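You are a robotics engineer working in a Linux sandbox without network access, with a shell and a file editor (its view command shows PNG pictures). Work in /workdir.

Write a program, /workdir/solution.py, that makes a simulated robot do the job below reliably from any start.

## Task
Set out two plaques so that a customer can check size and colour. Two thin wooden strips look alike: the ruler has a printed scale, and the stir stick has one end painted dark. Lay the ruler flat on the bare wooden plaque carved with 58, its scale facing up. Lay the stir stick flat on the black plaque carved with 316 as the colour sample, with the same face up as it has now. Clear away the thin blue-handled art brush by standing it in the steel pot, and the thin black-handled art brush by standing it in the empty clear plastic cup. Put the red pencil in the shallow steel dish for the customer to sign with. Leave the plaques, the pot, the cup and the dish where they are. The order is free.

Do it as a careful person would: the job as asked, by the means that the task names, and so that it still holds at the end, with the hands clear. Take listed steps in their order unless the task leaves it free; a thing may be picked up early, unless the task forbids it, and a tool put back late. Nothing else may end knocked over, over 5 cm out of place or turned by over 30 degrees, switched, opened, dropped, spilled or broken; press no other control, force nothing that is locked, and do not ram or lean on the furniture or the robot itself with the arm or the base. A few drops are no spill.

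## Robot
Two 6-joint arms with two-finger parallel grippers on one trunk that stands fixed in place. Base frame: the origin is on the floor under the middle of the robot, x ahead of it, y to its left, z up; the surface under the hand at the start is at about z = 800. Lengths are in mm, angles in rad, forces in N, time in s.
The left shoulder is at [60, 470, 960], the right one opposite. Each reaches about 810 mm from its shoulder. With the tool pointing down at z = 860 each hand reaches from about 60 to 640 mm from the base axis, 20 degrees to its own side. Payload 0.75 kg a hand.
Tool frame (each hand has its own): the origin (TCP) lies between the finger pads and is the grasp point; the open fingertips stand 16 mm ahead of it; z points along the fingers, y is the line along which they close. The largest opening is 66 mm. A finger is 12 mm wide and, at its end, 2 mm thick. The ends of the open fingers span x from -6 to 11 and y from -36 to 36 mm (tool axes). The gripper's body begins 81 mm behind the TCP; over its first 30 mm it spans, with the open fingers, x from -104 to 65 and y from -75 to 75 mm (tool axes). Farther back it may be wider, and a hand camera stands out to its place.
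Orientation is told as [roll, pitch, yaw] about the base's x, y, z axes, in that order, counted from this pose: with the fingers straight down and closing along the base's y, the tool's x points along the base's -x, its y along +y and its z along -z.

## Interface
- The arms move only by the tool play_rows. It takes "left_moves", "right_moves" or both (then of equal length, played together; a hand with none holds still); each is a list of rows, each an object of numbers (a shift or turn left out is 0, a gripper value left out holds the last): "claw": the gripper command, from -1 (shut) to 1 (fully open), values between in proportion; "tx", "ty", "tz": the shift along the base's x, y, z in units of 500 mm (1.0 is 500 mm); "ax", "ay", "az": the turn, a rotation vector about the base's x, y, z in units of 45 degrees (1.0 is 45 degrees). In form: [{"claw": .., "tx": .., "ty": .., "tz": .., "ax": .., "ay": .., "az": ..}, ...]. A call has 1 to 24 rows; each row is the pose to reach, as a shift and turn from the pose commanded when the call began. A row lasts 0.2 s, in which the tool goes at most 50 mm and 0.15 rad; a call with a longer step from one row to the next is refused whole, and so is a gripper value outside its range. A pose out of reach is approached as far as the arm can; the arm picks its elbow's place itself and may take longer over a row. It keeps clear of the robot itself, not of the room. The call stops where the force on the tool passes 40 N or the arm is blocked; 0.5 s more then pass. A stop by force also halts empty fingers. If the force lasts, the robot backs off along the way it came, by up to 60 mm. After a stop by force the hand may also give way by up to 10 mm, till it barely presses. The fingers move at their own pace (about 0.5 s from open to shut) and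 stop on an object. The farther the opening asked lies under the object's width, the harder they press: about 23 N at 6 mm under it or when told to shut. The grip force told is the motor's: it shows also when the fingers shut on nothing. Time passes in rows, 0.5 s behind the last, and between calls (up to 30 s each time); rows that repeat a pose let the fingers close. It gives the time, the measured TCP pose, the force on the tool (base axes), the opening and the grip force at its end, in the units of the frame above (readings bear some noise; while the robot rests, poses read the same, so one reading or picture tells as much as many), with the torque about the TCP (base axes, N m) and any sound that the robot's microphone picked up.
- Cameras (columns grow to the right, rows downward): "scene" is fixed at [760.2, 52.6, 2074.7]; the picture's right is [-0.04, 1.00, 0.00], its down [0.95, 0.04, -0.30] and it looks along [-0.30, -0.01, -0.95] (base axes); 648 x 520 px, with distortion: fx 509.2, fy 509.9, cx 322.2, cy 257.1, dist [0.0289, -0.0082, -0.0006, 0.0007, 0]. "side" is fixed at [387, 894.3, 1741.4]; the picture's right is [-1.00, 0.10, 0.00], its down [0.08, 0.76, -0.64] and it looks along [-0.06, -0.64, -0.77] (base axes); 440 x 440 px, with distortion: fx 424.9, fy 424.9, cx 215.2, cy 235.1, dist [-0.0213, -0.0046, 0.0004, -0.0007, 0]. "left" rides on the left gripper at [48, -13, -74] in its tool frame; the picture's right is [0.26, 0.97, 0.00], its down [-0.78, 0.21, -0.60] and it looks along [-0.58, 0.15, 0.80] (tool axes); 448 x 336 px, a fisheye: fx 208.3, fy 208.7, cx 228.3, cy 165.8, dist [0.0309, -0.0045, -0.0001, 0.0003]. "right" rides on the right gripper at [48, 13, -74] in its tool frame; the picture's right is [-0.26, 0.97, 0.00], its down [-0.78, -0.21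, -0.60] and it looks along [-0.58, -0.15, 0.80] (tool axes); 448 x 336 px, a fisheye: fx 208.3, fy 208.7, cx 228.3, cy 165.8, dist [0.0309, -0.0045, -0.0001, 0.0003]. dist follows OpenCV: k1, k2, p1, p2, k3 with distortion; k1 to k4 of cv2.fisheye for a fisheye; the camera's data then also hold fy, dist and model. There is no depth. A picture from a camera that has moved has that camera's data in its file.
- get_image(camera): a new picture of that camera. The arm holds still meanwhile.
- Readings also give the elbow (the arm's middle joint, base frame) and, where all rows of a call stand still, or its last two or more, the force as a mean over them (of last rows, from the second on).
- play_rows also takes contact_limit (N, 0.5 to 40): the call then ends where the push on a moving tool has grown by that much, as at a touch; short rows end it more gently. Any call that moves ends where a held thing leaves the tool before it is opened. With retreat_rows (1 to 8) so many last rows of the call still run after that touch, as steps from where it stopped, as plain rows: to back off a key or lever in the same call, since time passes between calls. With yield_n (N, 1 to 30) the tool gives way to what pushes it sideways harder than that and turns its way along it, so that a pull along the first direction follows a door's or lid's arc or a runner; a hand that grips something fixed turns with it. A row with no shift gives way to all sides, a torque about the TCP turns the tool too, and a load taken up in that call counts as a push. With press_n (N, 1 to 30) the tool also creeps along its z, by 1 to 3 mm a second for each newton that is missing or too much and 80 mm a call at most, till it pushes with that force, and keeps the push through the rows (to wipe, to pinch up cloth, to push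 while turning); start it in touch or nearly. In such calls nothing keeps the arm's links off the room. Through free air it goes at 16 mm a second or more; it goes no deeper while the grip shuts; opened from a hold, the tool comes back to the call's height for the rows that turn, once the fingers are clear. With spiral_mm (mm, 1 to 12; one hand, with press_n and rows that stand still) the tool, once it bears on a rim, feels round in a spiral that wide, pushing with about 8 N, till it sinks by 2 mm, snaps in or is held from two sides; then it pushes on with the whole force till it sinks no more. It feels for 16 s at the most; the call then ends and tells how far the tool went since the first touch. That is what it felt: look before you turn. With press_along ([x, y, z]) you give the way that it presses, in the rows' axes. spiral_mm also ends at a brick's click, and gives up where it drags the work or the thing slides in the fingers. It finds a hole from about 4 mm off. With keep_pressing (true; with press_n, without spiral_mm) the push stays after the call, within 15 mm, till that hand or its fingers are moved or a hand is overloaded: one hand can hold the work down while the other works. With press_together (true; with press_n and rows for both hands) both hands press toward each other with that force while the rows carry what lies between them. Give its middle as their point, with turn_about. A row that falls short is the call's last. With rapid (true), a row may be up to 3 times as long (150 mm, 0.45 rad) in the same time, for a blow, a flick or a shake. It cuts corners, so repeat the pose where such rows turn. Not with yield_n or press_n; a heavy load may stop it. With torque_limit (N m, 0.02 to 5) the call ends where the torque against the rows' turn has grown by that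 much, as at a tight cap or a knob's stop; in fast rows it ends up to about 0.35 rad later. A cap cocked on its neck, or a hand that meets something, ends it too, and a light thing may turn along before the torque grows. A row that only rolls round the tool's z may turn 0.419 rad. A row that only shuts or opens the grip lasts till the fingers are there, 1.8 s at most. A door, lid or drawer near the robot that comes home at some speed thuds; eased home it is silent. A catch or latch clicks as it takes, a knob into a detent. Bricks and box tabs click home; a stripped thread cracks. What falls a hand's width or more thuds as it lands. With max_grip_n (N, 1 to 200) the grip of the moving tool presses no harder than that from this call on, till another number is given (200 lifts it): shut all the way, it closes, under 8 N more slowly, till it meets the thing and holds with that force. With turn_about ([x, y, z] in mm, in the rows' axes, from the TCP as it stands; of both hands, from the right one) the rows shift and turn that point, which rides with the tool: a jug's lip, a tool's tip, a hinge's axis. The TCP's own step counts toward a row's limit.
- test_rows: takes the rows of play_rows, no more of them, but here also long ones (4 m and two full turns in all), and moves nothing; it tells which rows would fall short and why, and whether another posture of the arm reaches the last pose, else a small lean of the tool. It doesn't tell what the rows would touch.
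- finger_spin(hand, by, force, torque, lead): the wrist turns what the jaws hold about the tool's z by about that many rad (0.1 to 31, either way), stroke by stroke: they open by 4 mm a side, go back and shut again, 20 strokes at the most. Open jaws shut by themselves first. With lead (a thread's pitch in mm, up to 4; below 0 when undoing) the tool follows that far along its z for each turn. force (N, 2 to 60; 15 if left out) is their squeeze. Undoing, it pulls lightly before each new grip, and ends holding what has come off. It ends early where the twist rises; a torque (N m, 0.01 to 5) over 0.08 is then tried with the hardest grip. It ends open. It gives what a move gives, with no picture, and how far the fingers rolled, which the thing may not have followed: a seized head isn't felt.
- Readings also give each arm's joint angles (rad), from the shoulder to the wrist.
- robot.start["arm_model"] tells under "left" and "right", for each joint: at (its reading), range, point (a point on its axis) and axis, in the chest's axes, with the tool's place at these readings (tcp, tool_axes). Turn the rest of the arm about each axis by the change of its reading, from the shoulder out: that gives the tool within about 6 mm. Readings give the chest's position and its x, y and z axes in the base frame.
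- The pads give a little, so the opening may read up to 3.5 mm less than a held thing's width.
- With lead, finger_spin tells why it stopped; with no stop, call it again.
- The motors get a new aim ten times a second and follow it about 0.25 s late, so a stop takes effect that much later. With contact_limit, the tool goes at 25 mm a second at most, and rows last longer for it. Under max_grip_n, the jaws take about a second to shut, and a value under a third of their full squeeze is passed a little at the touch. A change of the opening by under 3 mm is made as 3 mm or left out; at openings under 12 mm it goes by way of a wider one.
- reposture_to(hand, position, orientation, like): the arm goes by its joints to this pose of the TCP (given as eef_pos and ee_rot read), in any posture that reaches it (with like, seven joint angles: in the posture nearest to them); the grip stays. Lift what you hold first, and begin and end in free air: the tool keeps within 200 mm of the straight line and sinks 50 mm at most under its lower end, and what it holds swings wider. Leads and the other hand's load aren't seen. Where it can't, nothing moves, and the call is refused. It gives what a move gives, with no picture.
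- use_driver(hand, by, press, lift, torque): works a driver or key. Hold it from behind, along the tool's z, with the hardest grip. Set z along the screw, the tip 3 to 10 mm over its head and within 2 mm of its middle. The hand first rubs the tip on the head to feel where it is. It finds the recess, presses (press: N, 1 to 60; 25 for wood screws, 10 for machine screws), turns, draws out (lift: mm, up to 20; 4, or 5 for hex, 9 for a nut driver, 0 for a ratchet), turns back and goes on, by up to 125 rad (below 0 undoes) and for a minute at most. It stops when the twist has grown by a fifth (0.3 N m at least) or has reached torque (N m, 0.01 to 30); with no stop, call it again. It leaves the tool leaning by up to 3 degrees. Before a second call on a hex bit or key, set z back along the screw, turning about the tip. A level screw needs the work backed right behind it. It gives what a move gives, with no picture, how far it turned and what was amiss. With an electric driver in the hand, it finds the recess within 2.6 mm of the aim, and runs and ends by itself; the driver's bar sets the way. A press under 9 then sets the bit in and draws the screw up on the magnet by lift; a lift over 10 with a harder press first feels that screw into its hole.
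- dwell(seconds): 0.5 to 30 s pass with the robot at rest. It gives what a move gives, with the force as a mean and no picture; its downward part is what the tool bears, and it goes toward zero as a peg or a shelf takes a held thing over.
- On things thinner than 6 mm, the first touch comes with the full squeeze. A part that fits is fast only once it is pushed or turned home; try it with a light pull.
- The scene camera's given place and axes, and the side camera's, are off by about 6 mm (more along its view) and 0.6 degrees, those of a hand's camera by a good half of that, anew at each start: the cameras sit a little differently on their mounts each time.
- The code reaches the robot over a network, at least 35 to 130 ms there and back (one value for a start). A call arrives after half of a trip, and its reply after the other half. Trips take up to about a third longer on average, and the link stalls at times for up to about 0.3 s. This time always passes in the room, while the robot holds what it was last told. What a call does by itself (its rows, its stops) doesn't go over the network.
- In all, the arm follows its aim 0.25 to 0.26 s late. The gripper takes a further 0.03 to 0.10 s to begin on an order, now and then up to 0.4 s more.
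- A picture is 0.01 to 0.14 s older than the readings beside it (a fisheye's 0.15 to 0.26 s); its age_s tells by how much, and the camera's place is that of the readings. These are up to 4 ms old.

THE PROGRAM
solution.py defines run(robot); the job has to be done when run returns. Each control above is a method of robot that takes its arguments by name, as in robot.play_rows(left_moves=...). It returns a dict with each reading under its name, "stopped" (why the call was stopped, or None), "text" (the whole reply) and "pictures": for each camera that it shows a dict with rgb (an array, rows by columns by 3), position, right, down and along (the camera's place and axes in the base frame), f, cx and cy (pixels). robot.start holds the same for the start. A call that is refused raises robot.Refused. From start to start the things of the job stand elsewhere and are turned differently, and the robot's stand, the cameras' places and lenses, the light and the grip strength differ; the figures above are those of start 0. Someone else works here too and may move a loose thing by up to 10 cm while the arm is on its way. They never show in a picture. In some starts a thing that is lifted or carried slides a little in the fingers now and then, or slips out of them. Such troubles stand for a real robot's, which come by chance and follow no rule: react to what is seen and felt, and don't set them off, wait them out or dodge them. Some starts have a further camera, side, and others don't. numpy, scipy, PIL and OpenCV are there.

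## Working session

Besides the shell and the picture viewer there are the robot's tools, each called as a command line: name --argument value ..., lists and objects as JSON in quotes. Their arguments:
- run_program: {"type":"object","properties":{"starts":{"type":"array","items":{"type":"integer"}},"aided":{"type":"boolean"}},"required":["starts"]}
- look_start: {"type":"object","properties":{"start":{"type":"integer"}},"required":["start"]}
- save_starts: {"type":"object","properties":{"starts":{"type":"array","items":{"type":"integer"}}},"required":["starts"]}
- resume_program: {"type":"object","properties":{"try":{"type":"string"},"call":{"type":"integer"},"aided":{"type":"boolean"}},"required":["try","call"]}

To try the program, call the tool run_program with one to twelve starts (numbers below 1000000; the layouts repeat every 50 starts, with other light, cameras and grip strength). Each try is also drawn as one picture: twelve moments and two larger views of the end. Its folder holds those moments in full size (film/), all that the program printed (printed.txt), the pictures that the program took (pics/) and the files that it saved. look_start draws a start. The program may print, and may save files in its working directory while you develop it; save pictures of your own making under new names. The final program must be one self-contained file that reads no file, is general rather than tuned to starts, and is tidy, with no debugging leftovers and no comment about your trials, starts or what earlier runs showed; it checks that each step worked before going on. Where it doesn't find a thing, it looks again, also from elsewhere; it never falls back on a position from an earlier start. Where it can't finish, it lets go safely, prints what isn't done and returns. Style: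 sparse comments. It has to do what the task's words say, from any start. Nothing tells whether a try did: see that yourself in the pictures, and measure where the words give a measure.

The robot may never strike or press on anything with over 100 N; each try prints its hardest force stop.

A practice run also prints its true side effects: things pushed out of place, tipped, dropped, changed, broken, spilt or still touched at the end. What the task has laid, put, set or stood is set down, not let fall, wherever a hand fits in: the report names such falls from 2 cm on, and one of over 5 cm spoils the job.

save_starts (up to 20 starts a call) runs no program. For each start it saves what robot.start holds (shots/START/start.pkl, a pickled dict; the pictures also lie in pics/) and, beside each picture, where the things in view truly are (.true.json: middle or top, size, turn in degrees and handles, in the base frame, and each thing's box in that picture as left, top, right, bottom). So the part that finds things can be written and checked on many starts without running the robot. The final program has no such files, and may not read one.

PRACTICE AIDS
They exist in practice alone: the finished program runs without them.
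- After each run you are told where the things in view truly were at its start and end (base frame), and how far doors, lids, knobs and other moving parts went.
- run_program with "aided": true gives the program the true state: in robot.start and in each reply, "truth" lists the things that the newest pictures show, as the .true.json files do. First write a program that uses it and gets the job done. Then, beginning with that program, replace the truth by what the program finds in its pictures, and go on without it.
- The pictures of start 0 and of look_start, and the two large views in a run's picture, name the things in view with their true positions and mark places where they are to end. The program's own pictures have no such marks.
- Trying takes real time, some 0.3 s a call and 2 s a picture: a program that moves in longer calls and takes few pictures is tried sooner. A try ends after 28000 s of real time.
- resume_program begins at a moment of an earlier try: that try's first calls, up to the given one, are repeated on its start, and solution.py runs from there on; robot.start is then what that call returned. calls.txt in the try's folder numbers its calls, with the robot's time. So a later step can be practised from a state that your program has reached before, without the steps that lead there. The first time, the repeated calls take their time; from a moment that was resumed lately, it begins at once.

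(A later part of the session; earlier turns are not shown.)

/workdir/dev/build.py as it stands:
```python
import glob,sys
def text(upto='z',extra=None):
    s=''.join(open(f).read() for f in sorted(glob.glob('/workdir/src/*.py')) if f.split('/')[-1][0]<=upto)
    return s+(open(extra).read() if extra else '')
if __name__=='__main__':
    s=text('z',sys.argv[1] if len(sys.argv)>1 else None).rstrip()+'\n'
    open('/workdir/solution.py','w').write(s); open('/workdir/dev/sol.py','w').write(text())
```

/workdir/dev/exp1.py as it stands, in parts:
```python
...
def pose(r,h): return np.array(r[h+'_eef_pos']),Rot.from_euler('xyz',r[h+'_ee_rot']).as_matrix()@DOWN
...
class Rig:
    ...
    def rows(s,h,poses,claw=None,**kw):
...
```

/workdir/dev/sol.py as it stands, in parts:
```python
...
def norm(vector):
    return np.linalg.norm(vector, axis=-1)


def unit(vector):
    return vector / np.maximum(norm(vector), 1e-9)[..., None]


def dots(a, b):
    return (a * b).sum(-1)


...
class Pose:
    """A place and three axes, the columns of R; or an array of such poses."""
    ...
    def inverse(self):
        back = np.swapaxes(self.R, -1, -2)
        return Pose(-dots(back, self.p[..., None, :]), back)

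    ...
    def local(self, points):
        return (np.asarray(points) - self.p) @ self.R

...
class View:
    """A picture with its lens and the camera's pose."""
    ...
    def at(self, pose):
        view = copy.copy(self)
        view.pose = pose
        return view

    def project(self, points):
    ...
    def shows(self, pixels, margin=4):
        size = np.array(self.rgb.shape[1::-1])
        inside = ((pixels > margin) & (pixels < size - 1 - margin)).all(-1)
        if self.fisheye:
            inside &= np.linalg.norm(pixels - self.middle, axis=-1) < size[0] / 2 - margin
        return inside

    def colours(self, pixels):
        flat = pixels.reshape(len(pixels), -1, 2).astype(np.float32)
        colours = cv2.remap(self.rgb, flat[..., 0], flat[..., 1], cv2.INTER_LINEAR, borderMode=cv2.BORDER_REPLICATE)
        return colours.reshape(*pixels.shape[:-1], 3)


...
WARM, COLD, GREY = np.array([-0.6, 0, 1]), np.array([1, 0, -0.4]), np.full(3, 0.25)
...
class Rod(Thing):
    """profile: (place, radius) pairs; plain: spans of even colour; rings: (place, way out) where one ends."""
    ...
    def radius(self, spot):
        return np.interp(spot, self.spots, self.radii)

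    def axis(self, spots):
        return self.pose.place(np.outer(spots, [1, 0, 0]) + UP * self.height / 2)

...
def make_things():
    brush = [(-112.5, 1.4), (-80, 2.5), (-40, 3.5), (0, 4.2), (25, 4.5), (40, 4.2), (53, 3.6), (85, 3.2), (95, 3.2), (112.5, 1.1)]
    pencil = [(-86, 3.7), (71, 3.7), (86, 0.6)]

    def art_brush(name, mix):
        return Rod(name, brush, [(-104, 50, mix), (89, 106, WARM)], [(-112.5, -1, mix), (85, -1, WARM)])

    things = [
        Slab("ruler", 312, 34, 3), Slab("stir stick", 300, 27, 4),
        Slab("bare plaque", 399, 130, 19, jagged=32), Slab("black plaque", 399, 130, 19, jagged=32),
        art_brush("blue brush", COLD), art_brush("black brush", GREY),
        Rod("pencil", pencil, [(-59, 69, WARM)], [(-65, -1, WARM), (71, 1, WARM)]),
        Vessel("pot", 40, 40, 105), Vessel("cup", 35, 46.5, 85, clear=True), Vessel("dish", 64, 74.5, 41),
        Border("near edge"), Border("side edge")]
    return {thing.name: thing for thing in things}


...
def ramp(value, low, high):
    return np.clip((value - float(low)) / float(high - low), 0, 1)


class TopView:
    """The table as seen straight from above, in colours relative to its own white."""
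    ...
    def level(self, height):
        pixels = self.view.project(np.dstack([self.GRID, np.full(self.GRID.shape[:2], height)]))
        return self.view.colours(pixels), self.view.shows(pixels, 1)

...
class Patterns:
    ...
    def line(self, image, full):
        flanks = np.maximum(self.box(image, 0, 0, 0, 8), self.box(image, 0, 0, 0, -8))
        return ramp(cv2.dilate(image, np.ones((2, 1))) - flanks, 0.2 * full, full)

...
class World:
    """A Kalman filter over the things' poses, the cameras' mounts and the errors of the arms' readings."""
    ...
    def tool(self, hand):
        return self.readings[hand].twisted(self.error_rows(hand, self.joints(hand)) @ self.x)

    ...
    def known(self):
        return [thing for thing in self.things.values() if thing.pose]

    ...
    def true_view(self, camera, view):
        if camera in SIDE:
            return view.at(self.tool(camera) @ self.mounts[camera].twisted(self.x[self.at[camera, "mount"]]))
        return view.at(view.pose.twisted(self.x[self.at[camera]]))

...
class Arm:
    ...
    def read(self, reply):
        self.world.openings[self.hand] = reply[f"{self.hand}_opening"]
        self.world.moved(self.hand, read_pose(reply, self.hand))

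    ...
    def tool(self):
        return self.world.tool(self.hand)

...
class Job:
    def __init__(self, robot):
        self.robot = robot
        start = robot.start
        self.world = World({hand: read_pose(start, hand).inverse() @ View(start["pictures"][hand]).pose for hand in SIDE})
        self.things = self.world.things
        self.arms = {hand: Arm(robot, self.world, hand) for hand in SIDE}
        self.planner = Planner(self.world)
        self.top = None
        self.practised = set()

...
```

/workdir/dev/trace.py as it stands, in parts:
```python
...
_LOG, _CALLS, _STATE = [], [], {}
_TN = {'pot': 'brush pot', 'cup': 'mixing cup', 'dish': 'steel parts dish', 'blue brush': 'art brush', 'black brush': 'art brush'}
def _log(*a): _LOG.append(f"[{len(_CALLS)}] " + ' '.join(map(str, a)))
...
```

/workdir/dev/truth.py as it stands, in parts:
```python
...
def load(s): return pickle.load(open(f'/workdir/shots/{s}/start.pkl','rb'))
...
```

View /workdir/view/h.png

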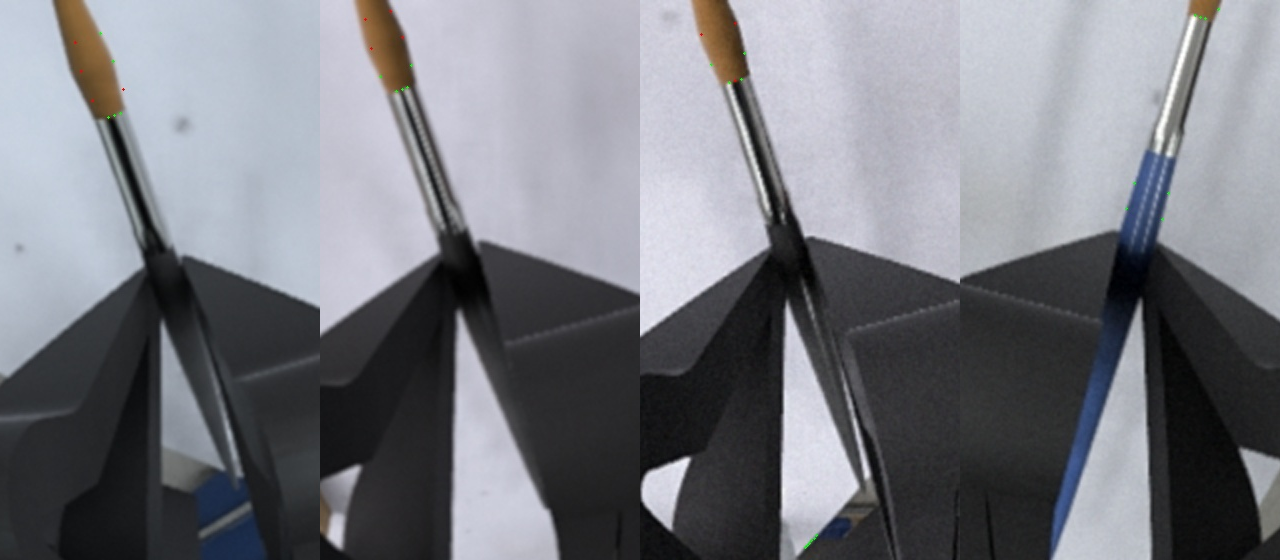

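```bash
cd /workdir/dev; export OMP_NUM_THREADS=1; cat > snap.py <<'E'
"""Replays runs with their own solution.py and stores, for each look, the fitted true view and the things' poses."""
import pickle,sys,os,importlib.util,numpy as np
for run in sys.argv[1:]:
    d='/workdir/runs/'+run
    spec=importlib.util.spec_from_file_location('solution',d+'/solution.py'); S=importlib.util.module_from_spec(spec); sys.modules['solution']=S; spec.loader.exec_module(S)
    st,calls,_=pickle.load(open(d+'/calls.pkl','rb')); out=[]
    class R:
        start=st; i=0
        class Refused(Exception): pass
        def __getattr__(s,n):
            def f(**k):
                m,kk,r=calls[R.i]
                if m!=n: raise KeyError('diverged')
                R.i+=1; return r
            return f
    old=S.World.look
    def look(w,cam,v):
        r=old(w,cam,v); tv=w.true_view(cam,v); P=lambda p:(p.p.copy(),p.R.copy())
        out.append(dict(call=R.i,cam=cam,view=P(tv.pose),tool={h:P(w.tool(h)) for h in S.SIDE},opening=dict(w.openings),held={h:t and t.name for h,t in w.held.items()},things={t.name:(P(t.pose),t.settled) for t in w.known()},match={k:(m.found,m.expected) for k,m in r.items()}))
        return r
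    S.World.look=look
    os.chdir('/workdir/runs/replay'); S.run(R()); pickle.dump(out,open(d+'/snap.pkl','wb')); print(run,len(out),R.i,len(calls))
E
(python snap.py 006_start{1,2,3,4} 007_start{5,6} > /tmp/s1.txt 2>&1 &  python snap.py 007_start{7,8,9,10,11,12} > /tmp/s2.txt 2>&1; wait); grep -h _start /tmp/s1.txt /tmp/s2.txt | grep -v File
cat > prof.py <<'E'
import pickle,glob,numpy as np,cv2
from sol import *
T=make_things(); rows={n:[] for n in('blue brush','black brush','pencil')}
xs=np.arange(-125,125,0.2); ys=np.arange(-9,9,0.2)
for f in sorted(glob.glob('/workdir/runs/00[67]*/snap.pkl')):
    S=pickle.load(open(f,'rb')); calls=pickle.load(open(f.replace('snap','calls'),'rb'))[1]
    for s in S:
        h=s['cam']
        if h=='scene' or s['held'][h]: continue
        v=View(calls[s['call']-1][2]['pictures'][h]).at(Pose(*s['view']))
        for n in rows:
            if n not in s['things'] or s['things'][n][1]: continue
            t=T[n]; t.pose=Pose(*s['things'][n][0]); tool=Pose(*s['tool'][h]); l=t.pose.local(tool.p)
            if abs(l[1])<4 and abs(l[0])<70 and 100<l[2]<130 and s['match'][n][0]>0.8*s['match'][n][1]:
                mid=t.axis(xs); ac=unit(np.cross(t.pose.R[:,0],mid-v.pose.p)); px=v.project(mid[None]+ys[:,None,None]*ac[None])
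                im=v.colours(px); im/=np.median(im[[0,-1]].reshape(-1,3),0); im[~v.shows(px,1)]=np.nan; rows[n].append(im)
out=[]
for n,L in rows.items():
    print(n,len(L))
    for im in [np.nanmedian(L,0)]+L[:2]:
        im=np.clip(np.nan_to_num(im)*210,0,255).astype(np.uint8).copy()
        for sg in(-1,1):
            for x in np.arange(T[n].spots[0],T[n].spots[-1]+1,5): cv2.circle(im,(int(round((x+125)*5)),int(round((9+sg*T[n].radius(x))*5))),1,(255,0,0),-1)
        for x in range(-120,125,10): cv2.line(im,((x+125)*5,0),((x+125)*5,8 if x%50 else 18),(0,0,0))
        out.append(im)
cv2.imwrite('/workdir/view/h.png',np.vstack(out)[...,::-1])
E
python prof.py 2>/dev/null
```

```text
006_start1 41 131 131
006_start2 47 159 159
006_start3 41 138 138
006_start4 53 170 170
007_start5 27 80 80
007_start6 41 140 140
007_start7 57 165 165
007_start8 48 164 164
007_start9 40 131 131
007_start10 40 133 133
007_start11 45 142 142
007_start12 44 147 147
blue brush 7
black brush 3
pencil 5
```

View /workdir/view/h.png

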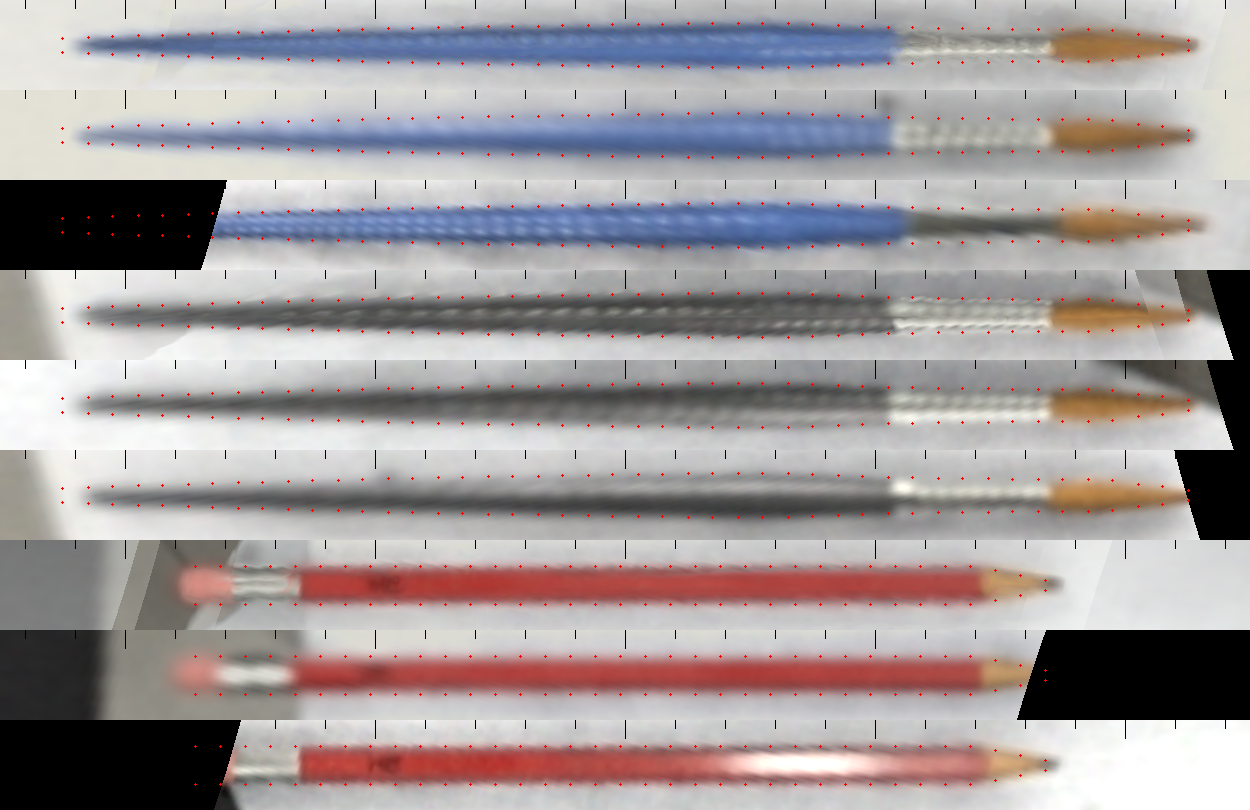

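```bash
cd /workdir; export OMP_NUM_THREADS=1; python - <<'E'
p='src/b_things.py'; s=open(p).read()
a=s.index('    brush = [(-112.5'); b=s.index('    things = [')
s=s[:a]+'''    brush = [(-112, 1.1), (-82, 2.2), (-42, 3.2), (-2, 4.0), (23, 4.4), (38, 4.2), (51, 3.3), (82.5, 2.8), (90, 3.6), (100, 2.6), (112, 0.9)]
    pencil = [(-88.5, 3.5), (72.5, 3.5), (88.5, 0.6)]

    def art_brush(name, mix):
        return Rod(name, brush, [(-104, 48, mix), (86, 106, WARM)], [(-112, -1, mix), (51, 1, mix), (82.5, -1, WARM)])

'''+s[b:]
s=s.replace('[(-59, 69, WARM)], [(-65, -1, WARM), (71, 1, WARM)]','[(-58, 70, WARM)], [(-64, -1, WARM), (72.5, 1, WARM)]')
open(p,'w').write(s)
E
cd dev; python build.py trace.py; cat > piv.py <<'E'
import pickle,glob,sys,numpy as np,cv2
from sol import *
import sol
from scipy.optimize import least_squares
np.set_printoptions(linewidth=250,suppress=True,precision=1)
T=make_things()
# measures the axis' sideways place in the picture along the held brush, and fits depth and pitch
def centre_line(v,t,spots):
    mid=t.axis(spots); ac=unit(np.cross(t.pose.R[:,0],mid-v.pose.p)); ys=np.arange(-7,7.01,.1)
    px=v.project(mid[:,None]+ys[None,:,None]*ac[:,None]); c=v.colours(px)
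    g=norm(ndimage.gaussian_filter1d(c,4,order=1,axis=1)); out=[]
    for k,s in enumerate(spots):
        r=t.radius(s); e=[ys[(g[k]*np.exp(-.5*((ys-sg*r)/1.3)**2)).argmax()] for sg in(-1,1)]
        out.append([mid[k]+y*ac[k] for y in e])
    return np.array(out), v.shows(px[:,70],6)
for f in sorted(glob.glob('/workdir/runs/00[67]*/snap.pkl')):
    S=pickle.load(open(f,'rb')); calls=pickle.load(open(f.replace('snap','calls'),'rb'))[1]; o=[]
    for s in S:
        h=s['cam']; n=s['held'].get(h)
        if not n or 'brush' not in n: continue
        t=T[n]; t.pose=Pose(*s['things'][n][0])@Pose([2.5,0,0],np.eye(3)); tool=Pose(*s['tool'][h])
        g=tool.inverse()@t.pose
        if g.R[0,0]<0 or g.p[0]>-20: continue
        v=View(calls[s['call']-1][2]['pictures'][h]).at(Pose(*s['view']))
        spots=np.r_[np.arange(56,80,2.),np.arange(85,104,2.)]
        pts,ok=centre_line(v,t,spots); eye=tool.local(v.pose.p); rays=unit(tool.local(pts.reshape(-1,3))-eye).reshape(-1,2,3)
        c=unit(rays.sum(1)); hit=eye+c*(-eye[1]/c[:,1])[:,None]; wid=np.arccos(dots(rays[:,0],rays[:,1])); hit2=eye+c*(2*t.radius(spots)/wid)[:,None]
        fe=ok&(spots<82); br=ok&(spots>82)
        tr=min((x for x in calls[s['call']-1][2]['truth'] if x['name']=='art brush'),key=lambda x:norm(x['centre']-t.pose.p))
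        true=tr['tilt']-np.degrees(np.arcsin((tool.R@g.R)[2,0]))+np.degrees(np.arcsin(-g.R[2,0]))
        zc=[np.median(hit[m][:,2]) if m.any() else np.nan for m in(fe,br)]; zw=[np.median(hit2[m][:,2]) if m.any() else np.nan for m in(fe,br)]
        o.append(f"{n[:3]} true {true:3.0f} eye y {eye[1]:5.1f} z(par) {np.array(zc)} z(width) {np.array(zw)}")
    print(f.split('/')[-2],*o[::3],sep='\n   ')
E
python piv.py
```

```text
006_start1
   blu true  -9 eye y -12.3 z(par) [16.6 18.5] z(width) [17.1 24.4]
   bla true   1 eye y  10.3 z(par) [13.6 11.3] z(width) [17.1 15. ]
006_start2
   blu true  10 eye y  11.7 z(par) [9.4 5. ] z(width) [7.  7.1]
   bla true  -0 eye y  11.8 z(par) [ 7.1 10.2] z(width) [21.9 13. ]
006_start3
   blu true  -4 eye y -11.0 z(par) [30.8  nan] z(width) [84.6  nan]
   bla true   6 eye y  14.0 z(par) [12.9 16.7] z(width) [13.3 13.7]
006_start4
   blu true   2 eye y  11.9 z(par) [11.5 12.7] z(width) [10.4 11.4]
   bla true   2 eye y  11.9 z(par) [7.9 9.8] z(width) [13.4 13.4]
007_start10
   blu true   3 eye y -16.4 z(par) [11.8  8.8] z(width) [27.   9.8]
   bla true   8 eye y  13.8 z(par) [5.6 5.1] z(width) [10.1  7.5]
007_start11
   blu true  -8 eye y -14.1 z(par) [16.8  nan] z(width) [36.7  nan]
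   bla true   6 eye y  18.2 z(par) [11.1  8. ] z(width) [32.4 14.9]
007_start12
   blu true  -8 eye y -14.8 z(par) [19.2 26.2] z(width) [16.9 23. ]
   bla true  13 eye y  12.3 z(par) [10.   9.2] z(width) [7.6 5. ]
007_start5
007_start6
   blu true  21 eye y  14.6 z(par) [ 5.8 -2.1] z(width) [ 6.3 -4.4]
   bla true   2 eye y  14.7 z(par) [11.8  8.6] z(width) [31.  13.3]
007_start7
   blu true   3 eye y  18.1 z(par) [11.8  9.1] z(width) [29.7 11.7]
   bla true   3 eye y  18.1 z(par) [8.3 7.1] z(width) [12.3 11.3]
007_start8
   blu true   1 eye y   9.8 z(par) [9.  9.6] z(width) [13.7 11.9]
   bla true  12 eye y   9.8 z(par) [10.7 -2.6] z(width) [32.7 -3.2]
007_start9
   blu true   3 eye y -11.3 z(par) [12.6 14.7] z(width) [14.6 10.4]
   bla true   1 eye y  16.8 z(par) [10.9 13.1] z(width) [16.8  9.9]
```

```bash
cd /workdir/dev; export OMP_NUM_THREADS=1; cat > ch.py <<'E'
import pickle,glob,sys,numpy as np,cv2
from sol import *
out=[]
for run in sys.argv[1:]:
    S=pickle.load(open(f'/workdir/runs/{run}/snap.pkl','rb')); calls=pickle.load(open(f'/workdir/runs/{run}/calls.pkl','rb'))[1]
    sc=[s for s in S if s['cam']=='scene']; a,b=(View(calls[s['call']-1][2]['pictures']['scene']).at(Pose(*s['view'])) for s in(sc[0],sc[-1]))
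    d=norm(cv2.GaussianBlur(a.rgb-b.rgb,(0,0),0.8)); g=np.median(d); print(run,g,np.percentile(d,[90,97]),np.median((a.rgb/np.maximum(b.rgb,1)).reshape(-1,3),0))
    b.rgb=np.dstack([ramp(d,2*g+2,3.5*g+4)*255]*3).astype(np.float32)
    out.append(cv2.resize(TopView.level(type('x',(),dict(view=b,GRID=TopView.GRID)),803)[0][:240,50:570],None,fx=1.28,fy=1.28).astype(np.uint8))
cv2.imwrite('/workdir/view/h.png',np.vstack([np.hstack(out[i:i+2]) for i in range(0,len(out),2)]))
E
python ch.py 006_start1 006_start3 007_start6 007_start7 007_start8 007_start12
```

```text
006_start1 2.622614 [ 7.553543  36.2779203] [1. 1. 1.]
006_start3 2.4836996 [ 6.35293045 22.85090191] [1. 1. 1.]
007_start6 1.9419551 [ 4.75612149 15.3607201 ] [1. 1. 1.]
007_start7 1.7332339 [ 15.14258585 109.94652145] [1. 1. 1.]
007_start8 2.2850404 [ 17.25298653 106.65043922] [1. 1. 1.]
007_start12 1.128091 [ 3.40502353 25.3504986 ] [1. 1. 1.]
```

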